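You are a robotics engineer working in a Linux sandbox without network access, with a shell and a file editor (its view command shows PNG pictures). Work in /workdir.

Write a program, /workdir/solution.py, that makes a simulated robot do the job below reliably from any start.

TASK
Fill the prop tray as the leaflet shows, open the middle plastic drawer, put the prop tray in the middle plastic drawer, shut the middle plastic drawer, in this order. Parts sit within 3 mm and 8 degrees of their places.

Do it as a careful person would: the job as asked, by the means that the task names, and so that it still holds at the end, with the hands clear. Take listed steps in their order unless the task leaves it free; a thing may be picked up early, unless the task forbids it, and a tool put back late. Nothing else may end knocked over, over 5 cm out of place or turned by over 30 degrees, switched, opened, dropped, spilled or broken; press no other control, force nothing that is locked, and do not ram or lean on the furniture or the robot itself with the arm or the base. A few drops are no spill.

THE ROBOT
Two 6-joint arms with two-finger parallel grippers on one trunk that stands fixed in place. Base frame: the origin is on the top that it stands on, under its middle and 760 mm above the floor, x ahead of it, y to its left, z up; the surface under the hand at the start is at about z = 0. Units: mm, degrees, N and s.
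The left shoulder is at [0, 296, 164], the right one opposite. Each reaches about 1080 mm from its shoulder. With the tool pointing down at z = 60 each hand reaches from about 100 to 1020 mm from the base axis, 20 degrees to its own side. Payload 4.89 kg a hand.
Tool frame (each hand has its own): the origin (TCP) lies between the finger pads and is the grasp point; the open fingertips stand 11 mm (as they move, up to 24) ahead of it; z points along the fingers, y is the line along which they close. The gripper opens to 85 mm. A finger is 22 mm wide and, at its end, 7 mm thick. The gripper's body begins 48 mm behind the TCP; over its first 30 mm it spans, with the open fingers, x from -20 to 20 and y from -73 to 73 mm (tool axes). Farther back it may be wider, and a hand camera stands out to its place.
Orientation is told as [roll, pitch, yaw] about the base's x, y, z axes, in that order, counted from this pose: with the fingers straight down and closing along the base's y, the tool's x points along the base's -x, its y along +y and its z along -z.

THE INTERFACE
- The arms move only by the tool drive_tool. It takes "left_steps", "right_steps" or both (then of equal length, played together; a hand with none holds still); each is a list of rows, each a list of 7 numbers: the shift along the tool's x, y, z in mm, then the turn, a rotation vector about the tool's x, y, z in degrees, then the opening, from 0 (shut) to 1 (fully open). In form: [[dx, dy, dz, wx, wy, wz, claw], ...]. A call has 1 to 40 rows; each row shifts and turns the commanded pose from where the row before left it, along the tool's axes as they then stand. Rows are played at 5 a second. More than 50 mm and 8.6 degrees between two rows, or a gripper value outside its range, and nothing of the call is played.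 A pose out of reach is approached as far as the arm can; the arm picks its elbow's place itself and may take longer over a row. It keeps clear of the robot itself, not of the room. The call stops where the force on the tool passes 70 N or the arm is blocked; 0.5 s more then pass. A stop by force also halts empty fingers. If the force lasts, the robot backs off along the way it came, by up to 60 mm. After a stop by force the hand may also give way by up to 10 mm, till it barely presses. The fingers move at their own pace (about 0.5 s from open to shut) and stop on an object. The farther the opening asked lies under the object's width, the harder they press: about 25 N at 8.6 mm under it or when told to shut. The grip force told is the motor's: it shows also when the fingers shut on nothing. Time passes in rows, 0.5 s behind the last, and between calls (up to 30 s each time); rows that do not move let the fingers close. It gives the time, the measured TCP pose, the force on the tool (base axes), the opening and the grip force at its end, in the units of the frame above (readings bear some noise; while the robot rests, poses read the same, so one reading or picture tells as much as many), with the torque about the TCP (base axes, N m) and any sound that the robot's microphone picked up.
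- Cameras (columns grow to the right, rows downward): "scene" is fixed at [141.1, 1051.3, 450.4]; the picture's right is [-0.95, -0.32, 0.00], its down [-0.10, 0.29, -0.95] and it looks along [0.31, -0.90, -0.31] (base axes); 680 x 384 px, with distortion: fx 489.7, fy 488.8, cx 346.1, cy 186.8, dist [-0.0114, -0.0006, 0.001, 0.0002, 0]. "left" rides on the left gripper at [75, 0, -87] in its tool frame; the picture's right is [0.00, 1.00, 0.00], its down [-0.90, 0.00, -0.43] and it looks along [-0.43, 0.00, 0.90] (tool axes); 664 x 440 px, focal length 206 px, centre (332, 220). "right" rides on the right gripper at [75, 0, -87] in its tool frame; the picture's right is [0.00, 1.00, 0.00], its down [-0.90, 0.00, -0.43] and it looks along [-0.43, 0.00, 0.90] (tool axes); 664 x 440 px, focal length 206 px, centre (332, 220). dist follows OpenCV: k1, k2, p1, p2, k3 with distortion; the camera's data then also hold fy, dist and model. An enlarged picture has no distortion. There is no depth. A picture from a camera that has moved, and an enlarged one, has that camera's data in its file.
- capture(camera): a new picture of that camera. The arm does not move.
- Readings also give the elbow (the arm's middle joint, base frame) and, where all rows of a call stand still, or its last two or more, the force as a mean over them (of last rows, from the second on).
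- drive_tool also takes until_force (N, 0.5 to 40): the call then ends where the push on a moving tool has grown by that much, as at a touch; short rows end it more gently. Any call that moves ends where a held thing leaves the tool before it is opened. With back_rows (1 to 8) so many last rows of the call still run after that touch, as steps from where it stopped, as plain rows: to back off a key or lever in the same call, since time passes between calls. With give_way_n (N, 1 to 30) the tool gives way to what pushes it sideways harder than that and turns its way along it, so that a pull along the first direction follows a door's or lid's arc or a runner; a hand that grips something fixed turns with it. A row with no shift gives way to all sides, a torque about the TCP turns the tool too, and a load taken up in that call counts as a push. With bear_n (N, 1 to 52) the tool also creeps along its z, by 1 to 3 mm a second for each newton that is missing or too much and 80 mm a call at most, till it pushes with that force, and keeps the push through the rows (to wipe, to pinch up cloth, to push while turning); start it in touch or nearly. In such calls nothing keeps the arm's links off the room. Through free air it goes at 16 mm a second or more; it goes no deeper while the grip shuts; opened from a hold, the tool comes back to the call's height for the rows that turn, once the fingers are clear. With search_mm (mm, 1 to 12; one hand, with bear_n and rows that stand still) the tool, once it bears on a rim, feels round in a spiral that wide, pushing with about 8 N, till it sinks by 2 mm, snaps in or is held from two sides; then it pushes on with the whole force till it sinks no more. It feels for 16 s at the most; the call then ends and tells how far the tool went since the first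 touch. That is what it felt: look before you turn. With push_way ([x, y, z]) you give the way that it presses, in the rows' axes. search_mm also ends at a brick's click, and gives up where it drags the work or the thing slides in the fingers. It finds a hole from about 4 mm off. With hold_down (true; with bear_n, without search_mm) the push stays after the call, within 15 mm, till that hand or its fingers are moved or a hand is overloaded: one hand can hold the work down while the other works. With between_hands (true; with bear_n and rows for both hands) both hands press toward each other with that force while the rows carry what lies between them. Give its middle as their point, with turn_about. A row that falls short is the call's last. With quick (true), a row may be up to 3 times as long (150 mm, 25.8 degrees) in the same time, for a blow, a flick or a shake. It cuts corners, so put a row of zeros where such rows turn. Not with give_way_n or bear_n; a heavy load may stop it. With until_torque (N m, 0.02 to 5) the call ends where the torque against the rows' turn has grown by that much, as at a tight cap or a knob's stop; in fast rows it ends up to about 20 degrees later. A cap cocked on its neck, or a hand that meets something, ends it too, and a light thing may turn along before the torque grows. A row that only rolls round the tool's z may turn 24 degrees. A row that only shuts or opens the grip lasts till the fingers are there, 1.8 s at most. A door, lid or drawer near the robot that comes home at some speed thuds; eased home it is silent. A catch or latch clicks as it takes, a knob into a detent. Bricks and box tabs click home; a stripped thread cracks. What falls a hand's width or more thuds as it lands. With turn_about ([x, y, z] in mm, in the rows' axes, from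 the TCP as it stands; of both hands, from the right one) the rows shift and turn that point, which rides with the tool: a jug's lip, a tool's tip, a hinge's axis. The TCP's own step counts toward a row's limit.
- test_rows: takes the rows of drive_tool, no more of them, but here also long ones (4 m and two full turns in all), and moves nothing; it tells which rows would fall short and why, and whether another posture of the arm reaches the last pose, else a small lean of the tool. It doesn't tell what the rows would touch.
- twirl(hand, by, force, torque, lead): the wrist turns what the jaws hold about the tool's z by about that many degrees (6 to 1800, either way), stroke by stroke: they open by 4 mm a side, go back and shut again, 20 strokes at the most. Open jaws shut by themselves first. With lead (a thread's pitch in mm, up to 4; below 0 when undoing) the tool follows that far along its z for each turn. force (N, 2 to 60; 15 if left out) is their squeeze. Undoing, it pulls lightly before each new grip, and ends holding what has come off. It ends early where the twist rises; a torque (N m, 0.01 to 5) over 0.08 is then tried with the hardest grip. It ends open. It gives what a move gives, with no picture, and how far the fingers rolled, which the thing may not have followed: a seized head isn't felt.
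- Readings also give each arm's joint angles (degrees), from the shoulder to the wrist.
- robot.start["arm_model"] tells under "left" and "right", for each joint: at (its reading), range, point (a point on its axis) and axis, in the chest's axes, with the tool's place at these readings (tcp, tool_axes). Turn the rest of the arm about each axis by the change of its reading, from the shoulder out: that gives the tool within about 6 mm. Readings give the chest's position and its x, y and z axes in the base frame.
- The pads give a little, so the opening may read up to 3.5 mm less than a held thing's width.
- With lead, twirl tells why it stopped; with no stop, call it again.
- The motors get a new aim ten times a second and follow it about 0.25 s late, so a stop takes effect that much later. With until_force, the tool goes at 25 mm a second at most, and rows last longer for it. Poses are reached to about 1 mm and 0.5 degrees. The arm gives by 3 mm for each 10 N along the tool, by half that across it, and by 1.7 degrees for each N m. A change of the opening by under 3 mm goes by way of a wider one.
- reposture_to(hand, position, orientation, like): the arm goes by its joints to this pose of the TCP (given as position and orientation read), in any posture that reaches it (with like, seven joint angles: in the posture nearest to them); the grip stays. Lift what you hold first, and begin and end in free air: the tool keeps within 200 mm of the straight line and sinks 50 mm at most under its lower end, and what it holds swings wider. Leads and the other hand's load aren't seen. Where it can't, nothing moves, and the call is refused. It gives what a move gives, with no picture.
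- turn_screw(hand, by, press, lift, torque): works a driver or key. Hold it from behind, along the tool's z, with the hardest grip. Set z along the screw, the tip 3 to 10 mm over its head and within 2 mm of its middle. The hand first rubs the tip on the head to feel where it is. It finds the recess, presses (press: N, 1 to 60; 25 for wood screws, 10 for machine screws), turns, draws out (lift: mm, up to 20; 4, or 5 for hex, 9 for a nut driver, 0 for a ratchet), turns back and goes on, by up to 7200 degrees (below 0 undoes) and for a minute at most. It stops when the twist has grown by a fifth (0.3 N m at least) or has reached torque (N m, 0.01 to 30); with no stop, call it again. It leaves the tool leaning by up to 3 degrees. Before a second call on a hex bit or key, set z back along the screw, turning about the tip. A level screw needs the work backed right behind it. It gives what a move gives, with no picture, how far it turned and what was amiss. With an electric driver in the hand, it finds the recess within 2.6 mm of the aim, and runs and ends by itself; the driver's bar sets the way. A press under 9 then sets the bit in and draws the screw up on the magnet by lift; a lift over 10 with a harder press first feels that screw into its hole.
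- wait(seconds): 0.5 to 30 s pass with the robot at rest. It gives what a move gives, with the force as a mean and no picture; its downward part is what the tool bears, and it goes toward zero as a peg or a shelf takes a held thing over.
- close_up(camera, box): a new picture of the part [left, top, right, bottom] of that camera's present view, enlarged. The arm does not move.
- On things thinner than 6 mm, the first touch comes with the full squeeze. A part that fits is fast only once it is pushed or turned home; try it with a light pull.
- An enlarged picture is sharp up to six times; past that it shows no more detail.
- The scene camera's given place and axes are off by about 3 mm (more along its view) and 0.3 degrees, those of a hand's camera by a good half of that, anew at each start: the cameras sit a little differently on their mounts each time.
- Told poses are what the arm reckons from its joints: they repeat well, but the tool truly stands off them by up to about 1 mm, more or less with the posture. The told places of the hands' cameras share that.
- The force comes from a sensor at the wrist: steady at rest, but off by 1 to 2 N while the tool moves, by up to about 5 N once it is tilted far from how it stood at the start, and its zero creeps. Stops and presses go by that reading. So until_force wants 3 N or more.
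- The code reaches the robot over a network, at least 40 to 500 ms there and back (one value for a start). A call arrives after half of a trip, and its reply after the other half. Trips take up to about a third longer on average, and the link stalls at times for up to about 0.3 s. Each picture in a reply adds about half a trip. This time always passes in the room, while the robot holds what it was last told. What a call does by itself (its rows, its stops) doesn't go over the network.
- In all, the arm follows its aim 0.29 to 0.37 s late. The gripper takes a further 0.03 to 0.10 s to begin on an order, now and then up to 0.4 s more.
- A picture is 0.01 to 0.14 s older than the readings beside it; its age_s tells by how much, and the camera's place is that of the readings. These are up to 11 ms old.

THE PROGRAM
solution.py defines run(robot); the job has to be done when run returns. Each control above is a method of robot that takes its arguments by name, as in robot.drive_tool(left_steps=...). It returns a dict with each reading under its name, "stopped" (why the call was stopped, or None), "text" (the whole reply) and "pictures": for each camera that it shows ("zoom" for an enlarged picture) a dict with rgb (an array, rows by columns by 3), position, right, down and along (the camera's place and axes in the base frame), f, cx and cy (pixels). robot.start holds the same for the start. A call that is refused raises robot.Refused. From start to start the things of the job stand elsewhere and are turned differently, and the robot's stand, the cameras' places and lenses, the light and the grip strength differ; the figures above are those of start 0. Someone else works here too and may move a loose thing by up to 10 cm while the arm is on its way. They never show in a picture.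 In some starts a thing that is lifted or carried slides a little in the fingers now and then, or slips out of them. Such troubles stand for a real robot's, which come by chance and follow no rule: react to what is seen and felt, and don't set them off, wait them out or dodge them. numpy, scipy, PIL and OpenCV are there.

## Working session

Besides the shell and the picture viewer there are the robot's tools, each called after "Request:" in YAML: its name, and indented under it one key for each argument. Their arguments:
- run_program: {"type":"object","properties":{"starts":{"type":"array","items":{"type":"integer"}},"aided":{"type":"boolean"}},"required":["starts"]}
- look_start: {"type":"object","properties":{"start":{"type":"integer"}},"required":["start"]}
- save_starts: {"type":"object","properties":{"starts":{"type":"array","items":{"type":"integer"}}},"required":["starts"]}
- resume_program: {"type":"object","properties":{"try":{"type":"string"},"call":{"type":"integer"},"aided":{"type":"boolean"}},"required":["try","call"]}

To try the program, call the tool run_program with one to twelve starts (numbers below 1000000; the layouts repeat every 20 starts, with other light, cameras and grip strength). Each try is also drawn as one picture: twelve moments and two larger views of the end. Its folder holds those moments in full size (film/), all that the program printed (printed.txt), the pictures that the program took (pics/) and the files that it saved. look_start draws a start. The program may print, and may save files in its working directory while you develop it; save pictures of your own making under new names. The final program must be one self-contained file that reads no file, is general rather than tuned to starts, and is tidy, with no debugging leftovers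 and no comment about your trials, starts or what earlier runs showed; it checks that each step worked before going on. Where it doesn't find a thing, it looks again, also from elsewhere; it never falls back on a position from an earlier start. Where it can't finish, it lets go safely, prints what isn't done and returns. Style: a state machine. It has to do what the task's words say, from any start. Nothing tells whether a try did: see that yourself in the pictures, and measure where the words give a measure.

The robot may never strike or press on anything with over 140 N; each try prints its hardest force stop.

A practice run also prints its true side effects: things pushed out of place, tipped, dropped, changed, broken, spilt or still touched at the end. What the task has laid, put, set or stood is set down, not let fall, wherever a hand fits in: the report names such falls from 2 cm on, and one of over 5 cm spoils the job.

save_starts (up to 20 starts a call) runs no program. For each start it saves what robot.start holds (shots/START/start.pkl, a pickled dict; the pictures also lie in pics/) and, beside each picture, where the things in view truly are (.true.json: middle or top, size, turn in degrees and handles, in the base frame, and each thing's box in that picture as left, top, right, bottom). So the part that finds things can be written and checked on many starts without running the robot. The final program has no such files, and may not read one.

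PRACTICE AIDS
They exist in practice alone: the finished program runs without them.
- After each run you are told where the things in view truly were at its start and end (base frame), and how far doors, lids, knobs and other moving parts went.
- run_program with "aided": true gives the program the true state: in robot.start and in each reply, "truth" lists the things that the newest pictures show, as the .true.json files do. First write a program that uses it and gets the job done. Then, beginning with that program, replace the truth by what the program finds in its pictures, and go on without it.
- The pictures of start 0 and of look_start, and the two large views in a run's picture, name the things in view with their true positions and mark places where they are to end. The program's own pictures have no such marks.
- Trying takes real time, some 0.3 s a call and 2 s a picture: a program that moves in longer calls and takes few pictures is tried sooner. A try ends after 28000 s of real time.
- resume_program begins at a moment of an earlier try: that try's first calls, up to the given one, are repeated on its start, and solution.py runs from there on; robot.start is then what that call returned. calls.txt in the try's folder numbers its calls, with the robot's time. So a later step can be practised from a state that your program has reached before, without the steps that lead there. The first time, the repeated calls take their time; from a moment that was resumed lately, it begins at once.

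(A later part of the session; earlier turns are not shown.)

```bash
cd /workdir && ls && wc -l src/*.py && cat build.sh lg.sh && cat dev/wrap.py
```

```text
build.sh
dev
lg.sh
mont.py
pics
runs
shots
solution.py
src
start0
summ.py
sv.py
v
   81 src/00_head.py
   88 src/10_shapes.py
  219 src/20_vision.py
  159 src/25_find.py
  181 src/30_arm.py
   67 src/40_rig.py
  494 src/50_job.py
 1289 total
#!/bin/sh
# ./build.sh dev [experiment.py] | ./build.sh final
cd /workdir
if [ "$1" = final ]; then cat src/*.py | grep -v '^ *print("   ' > solution.py; else cat src/*.py dev/wrap.py $2 > solution.py; fi
python3 -c "exec(open('solution.py').read())" && wc -l solution.py
#!/bin/sh
sed -e 's/; the commanded pose.*//; s/the force on the tool changed by as much as was asked/FORCE/; s/ T \[[^]]*\]//; s/stopped in row/ROW/; s/ ([a-z]* hand)//; s/{.until_force.: \([0-9.]*\)}/uf\1/; s/, / /g; s/put_in_place/put/; s/[_a-z]*main._run_code.//' /workdir/runs/$1/log.txt | cut -c1-${2:-210}


# ================= development wrapper
import sys as _sys, pickle as _pickle, traceback as _tb, time as _time
class _Spy:
    def __init__(s, robot):
        s._r = robot; s.start = robot.start; s.Refused = robot.Refused; s.n = 0; s.pics = {}; s.last = robot.start; s.truth = {}
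    def __getattr__(s, name):
        f = getattr(s._r, name)
        def call(**kw):
            r = f(**kw); s.n += 1
            who = '/'.join(x.name for x in _tb.extract_stack()[:-1] if x.name not in ('_run_module_as_main','_run_code','rest','look','run','_run','<module>','follow','move','call'))[-60:]
            if 'left_position' in r: s.last = r
            if name == 'drive_tool':
                for h in HANDS:
                    if h + '_steps' in kw:
                        print(f"#{s.n} {r['time_s']} {who} {h[0]} n{len(kw[h+'_steps'])}", {k: v for k, v in kw.items() if 'steps' not in k} or '', r[h+'_position'], r[h+'_orientation'], 'F', r[h+'_contact_force'], 'T', r[h+'_wrist_torque'], 'gap', r[h+'_finger_gap'], r[h+'_grasp_force'], r['stopped'] or '', *[f'{k}:{v}' for k, v in r.items() if 'sound' in k or 'heard' in k], file=_log)
            for k, p in r.get('pictures', {}).items():
                s.pics[s.n] = dict(p, who=who, hand=kw.get('camera'), gap=s.last.get(kw.get('camera', '') + '_finger_gap'), truth=r.get('truth'), mount=s.job.rig.mount.get(kw.get('camera')), tray=s.job.tray, cabinet=s.job.cabinet, leaflet=s.job.leaflet, place=s.job.place and LEAFLET.index(s.job.place), tool=s.job.grasp and s.job.grasp.tool)
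                new = [t for t in r.get('truth') or [] if str(t) not in s.truth and 'inside' not in t['name']]
                for t in new: s.truth[str(t)] = 1
                print(f"#{s.n} pic {who}", *[(t['name'], t['centre'], t.get('yaw', t.get('now')), t.get('tilt')) for t in new], file=_log)
            return r
        return call
class _Tee:
    def write(s, t):
        _log.write(t)
        s.buf = getattr(s, 'buf', '') + t
        if s.buf.endswith('\n'):
            if not s.buf.startswith('  '): _out.write(s.buf[:200].rstrip() + '\n')
            s.buf = ''
    def flush(s): pass
def run(robot):
    global _log, _out
    _log = open('log.txt', 'w'); _out = _sys.stdout; _sys.stdout = _Tee()
    np.set_printoptions(precision=2, suppress=True, linewidth=200)
    spy = _Spy(robot); spy.job = Job(spy); t0 = _time.process_time()
    try:
        globals().get('experiment', Job.run)(spy.job)
    except Exception:
        _tb.print_exc(file=_log); _out.write(_tb.format_exc()[-600:])
    print('  cpu', _time.process_time() - t0)
    _sys.stdout = _out; _log.close(); _pickle.dump(spy.pics, open('views.pkl', 'wb'))
```

```bash
cd /workdir && cat src/00_head.py src/10_shapes.py src/20_vision.py
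```

```text
"""Fill the prop tray as the leaflet shows and put it away in the middle drawer.

Units are mm, degrees, N and s.  A pose is a 4 x 4 matrix in the robot's base frame.
"""
import itertools
from dataclasses import dataclass
from enum import Enum, auto

import cv2
import numpy as np
from scipy import ndimage
from scipy.spatial import ConvexHull
from scipy.spatial.transform import Rotation

HANDS = ("left", "right")
OTHER = {"left": "right", "right": "left"}
UP = np.array([0.0, 0.0, 1.0])


class Trouble(Exception):
    """A step did not work out."""


# ---------------------------------------------------------------- poses

def shift(x=0.0, y=0.0, z=0.0):
    pose = np.eye(4)
    pose[:3, 3] = x, y, z
    return pose


def turn(x=0.0, y=0.0, z=0.0):
    """The pose of a rotation vector."""
    pose = np.eye(4)
    pose[:3, :3] = cv2.Rodrigues(np.radians([x, y, z]))[0]
    return pose


def flat(x, y, yaw, z=0.0):
    return shift(x, y, z) @ turn(z=yaw)


def inverse(pose):
    return np.linalg.inv(pose)


def apply(pose, points):
    return np.asarray(points, float) @ pose[:3, :3].T + pose[:3, 3]


def yaw_of(pose):
    return float(np.degrees(np.arctan2(pose[1, 0], pose[0, 0])))


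def rotation_of(pose):
    return Rotation.from_matrix(pose[:3, :3]).as_rotvec(degrees=True)


def wrap(angle, period=360.0):
    return (angle + period / 2) % period - period / 2


def length(vector):
    return float(np.linalg.norm(vector))


def unit(vector):
    return np.asarray(vector, float) / max(length(vector), 1e-9)


def at_height(pose, z):
    return shift(z=z - pose[2, 3]) @ pose


def apart(first, second):
    return length(first[:3, 3] - second[:3, 3])


DOWN = turn(y=180)  # the tool with its fingers straight down, closing along y


# ---------------------------------------------------------------- the things of the job

def box(xs, ys, zs):
    return np.array(list(itertools.product(xs, ys, zs)), float)


def block(long, wide, high):
    return box((-long / 2, long / 2), (-wide / 2, wide / 2), (-high / 2, high / 2))


def lathe(*profile):
    """Points on a body turned about its x axis, from (x, radius) pairs."""
    angles = np.linspace(0, 2 * np.pi, 36, endpoint=False)
    return np.array([(x, r * np.cos(a), r * np.sin(a)) for x, r in profile for a in angles])


def upright(*profile):
    """Points on a body turned about its z axis, from (z, radius) pairs."""
    return lathe(*profile)[:, [1, 2, 0]]


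@dataclass(frozen=True, eq=False)
class Kind:
    """A kind of thing.  Its frame sits in its middle, with x along it and z up."""
    name: str
    size: tuple
    paint: str           # the colour class that shows it (see View.paint)
    hulls: tuple         # convex pieces that make up its outline
    period: float = 360  # it looks the same after a turn by this much about z
    grip_x: float = 0.0  # where along it the fingers take it
    grip_z: float = 0.0  # how high over its middle the fingertips end
    width: float = 0.0   # its width there

    @property
    def points(self):
        return np.vstack(self.hulls)


LONG = Kind("long divider", (123, 3, 20), "white", (block(123, 3, 20),), 180, 0, -4, 3)
SHORT = Kind("short divider", (77, 3, 20), "white", (block(77, 3, 20),), 180, 0, -4, 3)
PEPPER = Kind("pepper", (102, 45, 45), "red", (
    lathe((-50, 4), (-49.2, 9), (-47.8, 11.8), (-45.8, 13.7), (-41, 15.6), (-33, 17), (-17, 18.9), (-2, 20.3),
          (14, 22.5), (21.5, 23), (29, 22.9), (37, 21.1), (40, 18.8), (42, 14)),),
    360, 6, -3, 42.6)
EGGPLANT = Kind("eggplant", (91, 32, 31.4), "violet", (
    lathe((-38, 5), (-35, 7), (-28, 10.1), (-21, 11.5), (-14, 12.2), (0, 13.8), (14, 15.2), (21, 15.7),
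          (28, 15.6), (35, 14.7), (38.5, 13.8), (41, 12.1), (43, 9.8), (44.5, 5.8), (45.5, 1)),
    lathe((-45.3, 2.5), (-44, 3.8), (-38, 5))),
    360, 12, -3.5, 31.3)
CARROT = Kind("carrot", (114, 40, 40), "carrot", (
    lathe((-56.5, 0.6), (-55.5, 2.2), (-54, 3.2), (-52, 4.1), (-47, 5.4), (-9, 15.3), (0, 17.5), (9, 19.2),
          (19, 20), (24, 19.2), (28, 17.6), (32, 14), (34, 10)),
    lathe((34, 6), (40, 7), (50, 10.3), (54, 9.6), (57, 5))),
    360, -7, -5.5, 36.5)
LEMON = Kind("lemon", (70, 51, 51), "yellow", (
    lathe((-31, 7.8), (-28.5, 12), (-25.5, 15.8), (-20.5, 19.8), (-15.5, 22.5), (-10, 24.1), (-5, 25),
          (0, 25.3), (5, 25), (10, 24.1), (15.5, 22.5), (20.5, 19.8), (25.5, 15.6), (28.5, 11.7), (31, 7.8)),
    lathe((-35, 1), (-34.3, 3.8), (-33, 5.8), (-31, 7.8), (31, 7.8), (33, 5.8), (34.3, 3.8), (35, 1))),
    180, 0, -5, 51)
BAR = Kind("wooden bar", (62, 32, 15), "blue", (block(61.5, 31.5, 14.6),), 180, 0, 1.5, 32)
POD = Kind("coffee pod", (46, 46, 44), "lid", (upright((22, 22.6)),), 1, 0, 0, 45)

TRAY_BODY = (box((-106, 106), (-88, 88), (0, 22)),)  # its frame lies in its underside
RACK_BODY = (box((-69, 69), (-63.5, 63.5), (0, 12)),)
LEAFLET_SHEET = (np.vstack([box((0,), (-212, 212), (0,)), box((153,), (-212, 212), (259,))]),)
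LEAFLET_STAND = np.vstack([*LEAFLET_SHEET, box((190,), (-212, 212), (0,))])
CABINET_BODY = (np.array([  # its frame lies on the table under the handles, and x is the way that drawers shut
    (min(x + back, 330), side * max(y - inset, 0), z)
    for x, y in ((15.5, 0), (17.3, 64), (22.6, 127), (25, 133), (30, 135), (323, 135), (330, 128))
    for z, back, inset in ((27.5, 0, 0), (280, 4, 0), (287, 9, 5)) for side in (-1, 1)]),)

FULL_GAP = 85.0


def tip_reach(gap):
    """How far the fingertips stand ahead of the TCP: they swing forward as they close."""
    return np.sqrt(57.5 ** 2 - (gap / 2 - 5.5) ** 2) - 33


def finger_pads(gap):
    """The two pads in the tool's frame: plates with rounded tips."""
    tip, corner = tip_reach(gap), 4.7
    edge = [(10.9, tip - 37.5)] + [(10.9 - corner * (1 - np.cos(a)), tip - corner * (1 - np.sin(a)))
                                   for a in np.radians([0, 22.5, 45, 67.5, 90])]
    pad = np.array([(way * x, y, z) for x, z in edge for way in (-1, 1) for y in (gap / 2, gap / 2 + 6.5)])
    return pad, pad * (1, -1, 1)


# ---------------------------------------------------------------- pictures

MOUNT = shift(75, 0, -87.5) @ turn(y=-25.5) @ turn(z=90)  # a hand camera in its tool's frame
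LENS_F, LENS_CENTRE = 206.0, np.array([332.0, 220.0])


def between(values, low, high):
    return (values > low) & (values < high)


class View:
    """A picture from a hand camera; `mount` is where that camera truly sits on the tool."""

    def __init__(self, picture, mount=MOUNT, gap=FULL_GAP):
        told = shift(*picture["position"])
        told[:3, :3] = np.column_stack([picture["right"], picture["down"], picture["along"]])
        self.tool = told @ inverse(MOUNT)
        self.pose = self.tool @ mount
        self.f = picture["f"]
        self.centre = np.array([picture["cx"], picture["cy"]]) - 0.5
        self.rgb = cv2.GaussianBlur(np.asarray(picture["rgb"], np.float32) / 255, (0, 0), 0.8)
        self.shape = self.rgb.shape[:2]
        self.tint = self.rgb - 0.9 * self.rgb.mean(axis=2, keepdims=True)
        self.shades = {"redness": np.log(self.rgb[..., 0] + 0.08), "blueness": np.log(self.rgb[..., 2] + 0.08)}
        self.open = ~self._gripper_mask(gap)
        self._paints = self._classify()

    def project(self, points):
        local = apply(inverse(self.pose), points)
        return self.centre + self.f * local[..., :2] / np.maximum(local[..., 2:], 1.0)

    def lift(self, pixels, z):
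        """Where the rays of these pixels meet the level z."""
        slopes = (np.asarray(pixels, float) - self.centre) / self.f
        rays = slopes @ self.pose[:3, :2].T + self.pose[:3, 2]
        return self.pose[:3, 3] + rays * (z - self.pose[2, 3]) / np.minimum(rays[..., 2:], -1e-3)

    def sample(self, image, pixels):
        """Values of an image at an (n, m, 2) or (n, 2) array of pixels; zero outside it."""
        grid = np.asarray(pixels, np.float32)
        if grid.ndim == 2:
            return ndimage.map_coordinates(np.asarray(image, np.float32), grid.T[::-1], order=1)
        return cv2.remap(np.asarray(image, np.float32), grid, None, cv2.INTER_LINEAR)

    def cover(self, hulls, pose=np.eye(4), grow=0):
        """The pixels that these convex pieces cover."""
        mask = np.zeros(self.shape, np.uint8)
        for hull in hulls:
            corners = np.clip(self.project(apply(pose, hull)), -2e4, 2e4)
            polygon = cv2.convexHull(np.round(corners).astype(np.int32))
            cv2.fillConvexPoly(mask, polygon, 1)
            if grow:
                cv2.polylines(mask, [polygon], True, 1, 2 * int(grow) + 1)
        return mask > 0

    def paint(self, name):
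        return self._paints[name]

    def _gripper_mask(self, gap):
        tip, half = tip_reach(gap), gap / 2
        back = np.vstack([box((-8, 8), (half, half + 13), (tip - 7,)), box((-12, 12), (half, half + 16), (tip - 38,))])
        links = np.vstack([box((-20, 20), (half, half + 34), (tip - 39,)), box((-20, 20), (8, 75), (-70,))])
        pieces = [*finger_pads(gap), back, links, back * (1, -1, 1), links * (1, -1, 1),
                  box((-20, 25), (-40, 40), (-54, -70))]
        return self.cover(pieces, self.tool, 2 + self.f / 150)

    def _classify(self):
        """Colour classes, judged against the table top nearby, since light and cameras differ."""
        hue, sat, val = cv2.split(cv2.cvtColor(self.rgb, cv2.COLOR_RGB2HSV))
        hue = wrap(hue - 140) + 140
        plain = between(hue, 28.5, 40) & between(sat, 0.5, 0.86) & (val > 0.25) & self.open
        d_hue, d_sat, d_val = (hue - self._local_mean(hue, plain, 33.5), sat - self._local_mean(sat, plain, 0.68),
                               val / self._local_mean(val, plain, 0.67))
        d_hue = np.where((val > 0.97) & (d_hue > 0), np.maximum(d_hue - 4, 0), d_hue)
        green = between(hue, 62, 175) & (sat > 0.3) & (val > 0.06)
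        orange = between(d_hue, -20, -4.5) & (sat > 0.76) & (d_val > 0.4)
        table = between(d_hue, -6.5, 6) & (d_sat > -0.2) & (d_val > 0.25) & ~orange
        return {
            "table": table,
            "thing": ~table,
            "carrot": orange | green,
            "red": between(hue, -18, 13) & (sat > 0.55) & (d_val > 0.25),
            "yellow": between(d_hue, 5, 28) & (sat > 0.8) & (d_val > 0.45),
            "lid": between(d_hue, 2.5, 70) & between(sat, 0.25, 0.8) & ((d_val > 1.06) | between(d_hue, 7, 35)),
            "blue": between(hue, 195, 224) & (sat > 0.55) & (d_val > 0.12),
            "violet": between(hue, 226, 300) & (sat > 0.3) & (val > 0.04),
            "slate": (d_val < 0.92) & ((sat < 0.36) | (between(hue, 160, 226) & (sat < 0.55))),
            "pale": (d_sat < -0.14) & (d_val > 0.5),
            "white": (sat < 0.3) & (d_val > 0.62),
            "finger": sat * d_val < 0.42,
        }

    def _local_mean(self, channel, where, usual):
        def spread(image):
            return cv2.GaussianBlur(cv2.resize(image, (83, 55), interpolation=cv2.INTER_AREA), (0, 0), self.f / 50)
        weight = where.astype(np.float32)
        typical = np.median(channel[where]) if where.sum() > 500 else usual
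        mean = (spread(channel * weight) + 0.02 * typical) / (spread(weight) + 0.02)
        return cv2.resize(mean.astype(np.float32), self.shape[::-1])


# ---------------------------------------------------------------- fitting outlines

@dataclass
class Fit:
    pose: np.ndarray
    support: float  # the share of the visible outline that lies on an edge in the pictures
    seen: float     # the share of the outline that is visible


def outline(view, hulls, pose, spacing=2.0):
    """Points on the outline of convex pieces, with the outward normals in the picture."""
    polygons, found = [], []
    for hull in hulls:
        points = apply(pose, hull)
        pixels = view.project(points)
        order = cv2.convexHull(pixels.astype(np.float32), returnPoints=False).ravel()
        points, pixels = points[order], pixels[order]
        sides = np.roll(pixels, -1, axis=0) - pixels
        spans = np.linalg.norm(sides, axis=1) + 1e-9
        normals = sides[:, ::-1] * (1, -1) / spans[:, None]
        ends = np.cumsum(spans)
        step = max(spacing * view.f / length(points.mean(0) - view.pose[:3, 3]), 1.5, ends[-1] / 600)
        marks = np.arange(step / 2, ends[-1], step)
        side = np.searchsorted(ends, marks)
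        share = 1 - (ends[side] - marks) / spans[side]
        found.append((points[side] + share[:, None] * (np.roll(points, -1, axis=0) - points)[side], normals[side]))
        polygons.append((normals, np.sum(normals * pixels, axis=1)))
    kept = []
    for index, (points, normals) in enumerate(found):
        beside = view.project(points) + 0.3 * normals
        free = np.ones(len(points), bool)
        for walls, offsets in polygons[:index] + polygons[index + 1:]:
            free &= (beside @ walls.T - offsets).max(axis=1, initial=-1) > 0
        kept.append((points[free], normals[free]))
    return np.vstack([k[0] for k in kept]), np.vstack([k[1] for k in kept])


def peak_of(curves):
    """Where each row has its highest point, finer than a sample."""
    rows = np.arange(len(curves))
    best = 1 + np.argmax(curves[:, 1:-1], axis=1)
    before, at, after = (curves[rows, best + k] for k in (-1, 0, 1))
    return best + np.clip(0.5 * (after - before) / np.maximum(2 * at - before - after, 1e-9), -0.5, 0.5)


def find_edges(view, paint, pixels, normals, reach):
    """How far along each normal the paint ends, in pixels, and whether it does so within reach."""
    steps = np.arange(-np.ceil(reach) - 5, np.ceil(reach) + 5.1, 0.5)
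    lines = pixels[:, None] + steps[:, None] * normals[:, None]
    rows = np.arange(len(pixels))
    nearness = np.clip(1 - 0.4 * (steps / reach) ** 2, 0, None) * (np.abs(steps) < reach + 1)
    if paint in view.shades:
        fall = -ndimage.gaussian_filter1d(view.sample(view.shades[paint], lines), 1.2, axis=1, order=1)
        return steps[0] + peak_of(fall * nearness) / 2, (fall * nearness).max(axis=1) > 0.008
    fall = -ndimage.gaussian_filter1d(view.sample(view.paint(paint), lines), 4, axis=1, order=1, mode="nearest")
    rough = np.argmax(fall * nearness, axis=1)
    change = np.linalg.norm(ndimage.gaussian_filter1d(view.sample(view.tint, lines), 1.2, axis=1, order=1), axis=2)
    window = np.exp(-((steps - steps[rough][:, None]) / 3.5) ** 4)
    return steps[0] + peak_of(change * window) / 2, fall[rows, rough] > 0.05


ON_TABLE = (30, 30, 0, 0, 0, 30)  # how far a pose may be off: along, then about its own x, y and z


def fit_outline(views, hulls, paint, start, slack=ON_TABLE, reach=8.0, hidden=(), within=0.8, above=-np.inf):
    """Move a shape from its start pose until its outline lies on the edges in the views.

    Left out are the parts that the `hidden` hulls cover and those lower than `above` in the shape's frame.
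    """
    scale = np.array(slack, float) * (1, 1, 1, *np.radians([1, 1, 1]))
    usable = [view.open & ~view.cover(hidden, grow=2) for view in views]
    pose, total, support, seen = start, np.zeros(6), 0.0, 0.0
    for span in np.geomspace(reach, 1.5 * within, 5).repeat(2):
        slopes, misses, weights, good, visible, count = [], [], [], 0, 0, 0
        for view, mask in zip(views, usable):
            points, normals = outline(view, hulls, pose)
            pixels = view.project(points)
            count += len(points)
            keep = np.minimum(view.sample(mask, pixels - 4 * normals), view.sample(mask, pixels + 4 * normals)) > 0.99
            keep &= apply(inverse(pose), points)[:, 2] > above
            if not keep.any():
                continue
            points, normals, pixels = points[keep], normals[keep], pixels[keep]
            local = apply(inverse(view.pose), points)
            grain = np.maximum(local[:, 2], 20) / view.f
            offsets, found = find_edges(view, paint, pixels, normals, max(span / np.median(grain), 2.5))
            found &= view.sample(mask, pixels + (offsets[:, None] + 2) * normals) > 0.99
            outward = np.column_stack([normals, -np.sum(normals * local[:, :2], axis=1) / (grain * view.f)])
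            outward = outward @ view.pose[:3, :3].T @ pose[:3, :3]
            miss = offsets * grain
            slopes.append(np.hstack([outward, np.cross(apply(inverse(pose), points), outward)]) * scale)
            misses.append(miss)
            weights.append(found / (1 + (miss / np.maximum(span / 3, 0.7 * grain)) ** 2) ** 2 / (0.3 + grain ** 2))
            good += np.sum(found & (np.abs(miss) < np.maximum(within, 1.2 * grain)))
            visible += len(points)
        if visible < 8:
            return Fit(pose, 0.0, 0.0)
        slopes, misses, weights = np.vstack(slopes), np.hstack(misses), np.hstack(weights)
        step = np.linalg.solve((slopes.T * weights) @ slopes + np.eye(6), (slopes.T * weights) @ misses - total)
        total += step
        pose = pose @ shift(*(step * scale)[:3]) @ turn(*np.degrees(step * scale)[3:])
        support, seen = good / visible, visible / count
    return Fit(pose, float(support), float(seen))


FINGER_BOX = [202, 190, 462, 362]  # the part of a hand camera's view that shows the open fingers


def fit_mount(picture):
    """Where a camera truly sits on its tool, from a picture of the open fingers."""
    view = View(picture)
    backs = [box((-8, 16), (side * 49, side * 70), (-2, -30)) for side in (-1, 1)]
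    view.open = ~view.cover(backs, view.tool)
    view.open[int(view.project(apply(view.tool, (0, 0, -18)))[1]):] = False
    fit = fit_outline([view], finger_pads(FULL_GAP), "finger", view.tool, (3, 3, 3, 0, 0, 0.3), 5, within=0.3)
    return Fit(inverse(fit.pose) @ view.pose, fit.support, fit.seen)
```

```bash
cd /workdir && cat src/25_find.py src/30_arm.py src/40_rig.py
```

```text
# ---------------------------------------------------------------- finding things

CELL = 5.0
GRID = np.stack(np.meshgrid(np.arange(40, 1100, CELL), np.arange(-900, 900, CELL), [0.0], indexing="ij"), -1)[:, :, 0]


def chart(views, paint, z):
    """A map from above: where the point at height z shows the paint in every view that sees it."""
    shown, seen = np.ones(GRID.shape[:2], np.float32), np.zeros(GRID.shape[:2], bool)
    for view in views:
        pixels = view.project(GRID + z * UP)
        visible = view.sample(view.open, pixels) > 0.99
        shown = np.where(visible, np.minimum(shown, view.sample(view.paint(paint), pixels)), shown)
        seen |= visible
    return np.where(seen, shown, np.float32(0.5))


def frame(xs, ys, z, count=5):
    """Points round a level rectangle."""
    return np.vstack([box(np.linspace(*xs, count), ys, (z,)), box(xs, np.linspace(*ys, count)[1:-1], (z,))])


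def scan(views, paint, inside, outside, yaws):
    """Poses that put the inside points on the paint and the outside points off it, the likeliest first."""
    probes = [(point, 1 / len(inside)) for point in inside] + [(point, -1 / len(outside)) for point in outside]
    rim, (rows, columns) = 90, GRID.shape[:2]
    charts = {z: np.pad(chart(views, paint, z), rim) for z in {point[2] for point, _ in probes}}
    found = []
    for yaw in yaws:
        score, spin = np.zeros((rows, columns), np.float32), turn(z=yaw)
        for point, weight in probes:
            i, j = np.round(apply(spin, point)[:2] / CELL).astype(int) + rim
            score += weight * charts[point[2]][i:i + rows, j:j + columns]
        best = np.unravel_index(score.argmax(), score.shape)
        found.append((score[best], flat(*GRID[best][:2], yaw)))
    return [pose for score, pose in sorted(found, key=lambda item: -item[0]) if score > 0.3]


def best_fit(views, hulls, paint, starts, least, **options):
    """The pose that fits best from any of the starts, or None if its support is under `least`."""
    fits = [fit_outline(views, hulls, paint, start, **options) for start in starts]
    fits = [fit for fit in fits if fit.support >= least and fit.seen > 0.12]
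    return max(fits, key=lambda fit: fit.support).pose if fits else None


def find_cabinet(views):
    inside = box((35, 120), (-122, -60, 0, 60, 122), (40, 160, 270))
    outside = np.vstack([box((-5,), np.linspace(-120, 120, 7), (30,)), box((20,), (-150, 150), (30, 160, 270)),
                         box((70, 120), (-155, 155), (30, 270))])
    starts = scan(views, "white", inside, outside, range(-110, 111, 5))[:3]
    return best_fit(views, CABINET_BODY, "white", starts, 0.35, reach=25)


def find_leaflet(views):
    inside = np.vstack([box((z * 153 / 259,), np.linspace(-200, 200, 7), (z,)) for z in (10, 110, 245)])
    outside = np.vstack([box((z * 153 / 259,), (-235, 235), (z,)) for z in (10, 110, 245)]
                        + [box((-20,), np.linspace(-200, 200, 5), (10, 110))])
    starts = scan(views, "white", inside, outside, range(-90, 91, 5))[:3]
    return best_fit(views, LEAFLET_SHEET, "white", starts, 0.3, reach=25, within=3)


def find_rack(views):
    inside = box(np.linspace(-56, 56, 5), np.linspace(-56, 56, 6), (12,))
    starts = scan(views, "pale", inside, frame((-82, 82), (-78, 78), 12), range(0, 180, 6))[:4]
    return best_fit(views, RACK_BODY, "pale", starts, 0.4, reach=12)


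def spine_contrast(views, tray):
    """How plainly the tray's off-centre spine shows where this pose has it."""
    strip = apply(tray, box(np.arange(13, 34), (-75, -65, -55, -45, 45, 55, 65, 75), (22,))).reshape(21, 8, 3)
    total = 0.0
    for view in views:
        pixels = view.project(strip)
        if view.sample(view.open, pixels).min() > 0.99:
            total += np.median(view.sample(view.shades["blueness"], pixels), axis=1).std()
    return total


def find_tray(views, known=None):
    """The tray on the table.  Its outline is the same after a half turn: the spine or the known pose decides."""
    starts = scan(views, "thing", frame((-98, 98), (-80, 80), 15, 7), frame((-122, 122), (-104, 104), 15),
                  range(0, 180, 6))[:3]
    tray = best_fit(views, TRAY_BODY, "slate", starts, 0.5, reach=15)
    if tray is None:
        return None
    both = (tray, tray @ turn(z=180))
    if known is None:
        whole = [view for view in views if view.sample(view.open, view.project(apply(tray, TRAY_BODY[0]))).min() > 0.99]
        return max(both, key=lambda pose: spine_contrast(whole or views, pose))
    return max(both, key=lambda pose: pose[:3, 0] @ known[:3, 0])


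def fit_toy(views, kind, start, slack=ON_TABLE, reach=8.0, hidden=()):
    """Fit a toy's outline, all but its foot, which is lost in shadow."""
    if kind is POD:
        slack = (*slack[:5], 0)
    return fit_outline(views, kind.hulls, kind.paint, start, slack, reach, hidden, 1.2, 4 - kind.size[2] / 2)


def overlap(view, kind, pose, patch, hidden):
    """How well a pose explains a patch of paint, from 0 to 1; the blurred edge does not count."""
    cover = view.cover(kind.hulls, pose) & view.open & ~hidden
    core, halo = ndimage.binary_erosion(cover, iterations=2), ndimage.binary_dilation(cover)
    return (core & patch).sum() / max(core.sum(), 1) * (halo & patch).sum() / patch.sum()


def find_toys(views, kind, screens):
    """The poses of the toys of a kind that lie on the table; `screens` are hulls that hide or mimic them."""
    found, height = [], kind.size[2] / 2
    for view in views:
        hidden = view.cover(screens, grow=1)
        paint = ndimage.binary_fill_holes(ndimage.binary_closing(view.paint(kind.paint))) & view.open & ~hidden
        _, labels, stats, _ = cv2.connectedComponentsWithStats(paint.astype(np.uint8))
        for label in np.flatnonzero(stats[1:, cv2.CC_STAT_AREA] >= 20) + 1:
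            patch = labels == label
            spots = view.lift(np.argwhere(patch)[:, ::-1], height + kind.points[:, 2].mean())[:, :2]
            middle, area = spots.mean(axis=0), cv2.contourArea(cv2.convexHull(spots.astype(np.float32)))
            if not 0.25 < area / (kind.size[0] * kind.size[1]) < 2.5 or length(middle) > 1100:
                continue
            axis = np.linalg.eigh(np.cov(spots.T))[1][:, 1]
            for extra in {360: (0, 180), 180: (0, 60, 120), 1: (0,)}[kind.period]:
                start = flat(*middle, np.degrees(np.arctan2(axis[1], axis[0])) + extra, height)
                fit = fit_toy([view], kind, start, reach=14, hidden=screens)
                merit = fit.support * overlap(view, kind, fit.pose, patch, hidden)
                if merit > 0.5:
                    steepness = (view.pose[2, 3] - height) / apart(view.pose, fit.pose)
                    found.append((merit * steepness * min(fit.seen, 0.5), fit.pose))
    poses = []
    for _, pose in sorted(found, key=lambda item: -item[0]):
        if all(apart(pose, other) > 35 for other in poses):
            poses.append(pose)
    return poses


def top_face(kind):
    return (kind.points[kind.points[:, 2] > 0],)


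def fit_divider(views, kind, start, slack=(3, 3, 0, 0, 0, 2), reach=4.0, hidden=()):
    """Fit the bright top face of a divider that stands on edge."""
    lines = apply(start, box(np.linspace(-0.4, 0.4, 15) * kind.size[0], np.arange(-24, 25) * reach / 12, (10,)))
    profile = sum(np.median(view.sample(view.shades["blueness"], view.project(lines.reshape(15, -1, 3))), axis=0) for view in views)
    ridge = -ndimage.gaussian_filter1d(profile, 15 / reach, order=2)[12:-12]
    start = start @ shift(y=(ridge.argmax() - 12) * reach / 12)
    return fit_outline(views, top_face(kind), "blueness", start, slack, reach, hidden, 0.6)


def find_dividers(view, rack):
    """The kinds and poses of the dividers that stand in the rack."""
    found = []
    for y in (-45, 0, 45):
        for kind in (LONG, SHORT):
            fit = fit_divider([view], kind, rack @ shift(0, y, 22), reach=6)
            if fit.support > 0.8 and fit.seen > 0.7:
                found.append((kind, fit.pose))
                break
    return found


# ---------------------------------------------------------------- the arms and what they keep clear of

def cross(a, b):
    return np.array([a[1] * b[2] - a[2] * b[1], a[2] * b[0] - a[0] * b[2], a[0] * b[1] - a[1] * b[0]])


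def balls(points, radius):
    """Rows of x, y, z and radius."""
    return np.column_stack([points, np.broadcast_to(radius, len(points))])


def moved(pose, spheres):
    return balls(apply(pose, spheres[:, :3]), spheres[:, 3])


def hand_balls(gap):
    """The gripper with its camera, in the tool's frame."""
    half, tip, knuckle = gap / 2, tip_reach(gap), -68 - gap / 4
    finger = [(7, half + 3.5, tip - 4, 4), (4, half + 6.5, tip - 13, 7), (4, half + 6.5, tip - 27, 7),
              (8, half + 8, tip - 47, 12), (6, half + 22, tip - 50, 10),
              (5, half / 2 + 41, (tip - 50 + knuckle) / 2, 11), (3, 54 + gap / 12, knuckle, 13)]
    body = [(0, -18, -78, 27), (0, 18, -78, 27), (0, 0, -118, 41), (0, 0, -150, 41), (0, 0, -182, 42),
            (0, 0, -214, 42), (82, 0, -101, 24), (52, 0, -116, 14), (-42, 0, -96, 20), (-42, 0, -116, 20)]
    return np.array([(a * x, b * y, z, r) for x, y, z, r in finger for a in (-1, 1) for b in (-1, 1)] + body)


class Arm:
    """One arm, worked out as a right arm (the left one is its mirror image)."""

    def __init__(self, model, chest):
        points = np.array(model["point"]) + chest
        across = np.array(model["axis"][1])
        self.base = points[0]
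        self.mirror = np.array([1.0, -np.sign(self.base[1]), 1.0])
        sideways = (points - self.base) @ across
        planar = points - np.outer(sideways, across)
        self.shoulder_side, self.elbow_side, self.wrist_side = np.abs(sideways[[1, 3, 5]])
        self.upper, self.fore = length(planar[3] - planar[1]), length(planar[4] - planar[3])
        to_tcp = np.array(model["tcp"]) + chest - points[5]
        self.wrist, self.tool = abs(to_tcp @ model["axis"][5]), abs(to_tcp @ model["axis"][6])
        self.limits = np.delete(np.array(model["range"], float), 2, axis=0) + (2, -2)
        self.limits[2, 0], self.limits[4] = 10, (20, 145)  # short of stretching out and of folding the wrist up

    def posture(self, pose):
        """The arm as balls with its tool at this pose, and the least travel left in a joint; None if out of reach."""
        x, z = pose[:3, 0] * self.mirror, pose[:3, 2] * self.mirror
        hub = (pose[:3, 3] - self.base) * self.mirror - self.tool * z
        radius = np.hypot(hub[0], hub[1])
        if radius < self.wrist_side + 30:
            return None
        pan = np.arctan2(hub[1], hub[0]) - np.arcsin(self.wrist_side / radius)
        out, side = np.array([np.cos(pan), np.sin(pan), 0.0]), np.array([-np.sin(pan), np.cos(pan), 0.0])
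        link = unit(cross(z, side))
        wrist = hub - self.wrist * link
        r, h = wrist @ out, wrist[2]
        cosine = (r * r + h * h - self.upper ** 2 - self.fore ** 2) / (2 * self.upper * self.fore)
        if abs(cosine) > 1:
            return None
        bend = np.arccos(cosine)
        lean = np.arctan2(r, h) - np.arctan2(self.fore * np.sin(bend), self.upper + self.fore * cosine)
        joints = np.degrees([pan, lean, bend, lean + bend + np.arctan2(link[2], link @ out),
                             np.arccos(z @ side), np.arctan2(cross(link, -x) @ z, link @ -x)])
        travel = min((joints - self.limits[:, 0]).min(), (self.limits[:, 1] - joints).min())
        elbow = self.upper * (np.sin(lean) * out + np.cos(lean) * UP)
        knee = r * out + h * UP + self.elbow_side * side
        chain = np.vstack([
            balls([hub, hub - 22 * z, (hub + wrist) / 2, wrist - 20 * link, (wrist + knee) / 2, knee - 20 * side], 50),
            balls(np.linspace(knee, elbow + self.elbow_side * side, 8), (46, 46, 46, 46, 46, 46, 52, 70)),
            balls(np.linspace(elbow, 0 * UP, 6) + self.shoulder_side * side, (78, 58, 58, 58, 58, 78)),
            balls([0 * UP, -100 * UP], 78)])
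        return balls(chain[:, :3] * self.mirror + self.base, chain[:, 3]), travel


def spacing(first, second):
    """The least room between two sets of balls."""
    return (np.linalg.norm(first[:, None, :3] - second[:, :3], axis=2) - first[:, 3:] - second[:, 3]).min()


class Solid:
    """A convex obstacle."""
    FACETS = np.array([unit(v) for v in itertools.product(range(-2, 3), repeat=3) if 2 in np.abs(v)])

    def __init__(self, points, pose=np.eye(4)):
        self.normals = np.vstack([self.FACETS, ConvexHull(points).equations[:, :3]]) @ pose[:3, :3].T
        self.offsets = (apply(pose, points) @ self.normals.T).max(axis=0)

    def spacing(self, spheres):
        return ((spheres[:, :3] @ self.normals.T - self.offsets).max(axis=1) - spheres[:, 3]).min()


CAMERA_POSTS = {"post": box((50, 225), (-780, -600), (0, 530)),  # they stand by the robot's trunk
                "boom": box((-200, 100), (-45, 45), (0, 150))}
CLUTTER_TOP = 68.0  # nothing loose on the table is higher
NO_LOAD = np.zeros((0, 4))


def lean_and_twist(pose):
    """A tool's pose as a turn about the upright, followed by a lean (a rotation vector)."""
    axis = cross(-UP, pose[:3, 2])
    lean = unit(axis) * np.degrees(np.arctan2(length(axis), -pose[2, 2]))
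    return lean, yaw_of(turn(*-lean) @ pose @ DOWN)


def straight(start, goal, step=30.0, angle=7.0):
    """Poses from start (left out) to goal."""
    spin = rotation_of(inverse(start) @ goal)
    count = int(max(np.ceil(apart(start, goal) / step), np.ceil(length(spin) / angle), 1))
    return [shift(*(goal - start)[:3, 3] * t) @ start @ turn(*spin * t) for t in np.arange(1, count + 1) / count]


def swing(start, goal, centre, long_way):
    """Poses that lead round a centre from start (left out) to goal, easing in and out."""
    ends = []
    for pose in (start, goal):
        x, y, _ = pose[:3, 3] - centre
        lean, twist = lean_and_twist(pose)
        ends.append(np.array([np.hypot(x, y), np.arctan2(y, x), pose[2, 3], twist, *lean]))
    change = ends[1] - ends[0]
    change[3] = wrap(change[3]) - long_way * np.copysign(360, wrap(change[3]))
    far = length(change[:3] * (1, max(ends[0][0], ends[1][0]), 1))
    count = int(max(far / 40, (abs(change[3]) + length(change[4:])) / 8)) + 2
    paces = np.minimum(1, np.minimum(np.arange(count) + 1, count - np.arange(count)) / 2)
    poses = []
    for t in np.cumsum(paces) / paces.sum():
        radius, bearing, z, twist, *lean = ends[0] + t * change
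        poses.append(shift(centre[0] + radius * np.cos(bearing), centre[1] + radius * np.sin(bearing), z)
                     @ turn(*lean) @ turn(z=twist) @ DOWN)
    return poses


class Room:
    """Tells where one hand may be, with its fingers as they stand and what it holds, and finds it a way."""

    def __init__(self, arm, other_arm, solids, gap=FULL_GAP, load=NO_LOAD):
        self.arm, self.other_arm, self.solids = arm, other_arm, list(solids)
        self.hand = np.vstack([hand_balls(gap), load])

    def lowest(self, pose):
        return (self.hand[:, :3] @ pose[2, :3] - self.hand[:, 3]).min() + pose[2, 3]

    def raised(self, pose, floor):
        return shift(z=max(0.0, floor - self.lowest(pose))) @ pose

    def clearance(self, pose):
        """The least room round hand and arm; the arm is asked for more, since it is known less well."""
        posture = self.arm.posture(pose)
        if posture is None:
            return -np.inf
        (arm, travel), hand = posture, moved(pose, self.hand)
        body = np.vstack([hand, arm + (0, 0, 0, 5)])
        return min(3 * travel, spacing(body, self.other_arm) - 20, spacing(hand, arm[6:]), spacing(arm[:6], arm[14:]),
                   (arm[:6, 2] - arm[:6, 3]).min() - CLUTTER_TOP, *(solid.spacing(body) for solid in self.solids))

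    def allows(self, poses, margin=8.0, floor=-np.inf):
        return all(self.lowest(pose) >= floor and self.clearance(pose) >= margin for pose in poses)

    def route(self, start, goal, floor=CLUTTER_TOP):
        """Poses that lead up, over and down from start to goal, as low as there is room; None if there are none."""
        if self.clearance(goal) < 0:
            return None
        tightest = min(self.clearance(start), self.clearance(goal), 24.0)
        margin = max(min(tightest / 2, tightest - 2), -15.0)
        twists = [lean_and_twist(pose)[1] for pose in (start, goal)]
        detours = [[]] + [[flat(x, np.copysign(y, self.arm.base[1]), twist) @ DOWN for twist in twists]
                          for x, y in ((360, 170), (420, 0))]
        for stops, extra in itertools.product(detours, (6, 60, 140, 240, 330)):
            corners = [self.raised(pose, floor + extra) for pose in (start, *stops, goal)]
            path, descent = straight(start, corners[0]), straight(corners[-1], goal)
            if not self.allows(path + descent, margin):
                continue
            for a, b in zip(corners, corners[1:]):
                legs = (swing(a, b, self.arm.base, long_way) for long_way in (False, True))
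                leg = next((leg for leg in legs if self.allows(leg, margin, floor)), None)
                if leg is None:
                    break
                path += leg
            else:
                return path + descent
        return None


# ---------------------------------------------------------------- driving the robot

class Rig:
    """The robot, with its latest readings."""

    def __init__(self, robot):
        self.robot, self.reading = robot, robot.start
        self.arms = {hand: Arm(robot.start["arm_model"][hand], robot.start["chest position"]) for hand in HANDS}
        self.mount = dict.fromkeys(HANDS, MOUNT)
        self.opening = dict.fromkeys(HANDS, FULL_GAP)

    def pose(self, hand):
        pose = shift(*self.reading[hand + "_position"])
        pose[:3, :3] = Rotation.from_euler("xyz", self.reading[hand + "_orientation"], degrees=True).as_matrix()
        return pose @ DOWN

    def gap(self, hand):
        return float(np.clip(self.reading[hand + "_finger_gap"], 0, FULL_GAP))

    def force(self, hand):
        return np.array(self.reading[hand + "_contact_force"])

    def follow(self, hand, poses, **options):
        """Play a path.  Returns why it was stopped, or None."""
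        steps = [inverse(a) @ b for a, b in zip([self.pose(hand)] + poses, poses)]
        rows = [[*map(float, step[:3, 3]), *map(float, rotation_of(step)), self.opening[hand] / FULL_GAP]
                for step in steps]
        for first in range(0, len(rows), 40):
            self.reading = self.robot.drive_tool(**{hand + "_steps": rows[first:first + 40]}, **options)
            if self.reading["stopped"]:
                break
        return self.reading["stopped"]

    def move(self, hand, goal, step=15.0, **options):
        return self.follow(hand, straight(self.pose(hand), goal, step, min(step, 7.0)), **options)

    def rest(self, hand, rows=2):
        self.follow(hand, [self.pose(hand)] * rows)

    def grip(self, hand, gap):
        self.opening[hand] = float(np.clip(gap, 0, FULL_GAP))
        self.rest(hand)

    def look(self, hand, points=None):
        """A view from a hand's camera, enlarged to the given points if there are any."""
        if points is not None:
            local = apply(inverse(self.pose(hand) @ MOUNT), points)
            pixels = np.clip(LENS_CENTRE + LENS_F * local[:, :2] / np.maximum(local[:, 2:], 1), 0, 2 * LENS_CENTRE)
            share = max(((np.ptp(pixels, axis=0) / 2 + 6) / LENS_CENTRE).max(), 1 / 5)
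            if share < 0.9:
                half = LENS_CENTRE * share
                middle = np.clip((pixels.min(axis=0) + pixels.max(axis=0)) / 2, half, 2 * LENS_CENTRE - half)
                part = [int(round(v)) for v in (*(middle - half), *(middle + half))]
                return self._view(hand, self.robot.close_up(camera=hand, box=part)["pictures"]["zoom"])
        return self._view(hand, self.robot.capture(camera=hand)["pictures"][hand])

    def calibrate(self, hand):
        """Learn where the camera sits; the fingers have to be open.  Returns how well they were made out."""
        fit = fit_mount(self.robot.close_up(camera=hand, box=FINGER_BOX)["pictures"]["zoom"])
        if fit.support > 0.35:
            self.mount[hand] = fit.pose
        return fit.support

    def _view(self, hand, picture):
        return View(picture, self.mount[hand], self.gap(hand))
```

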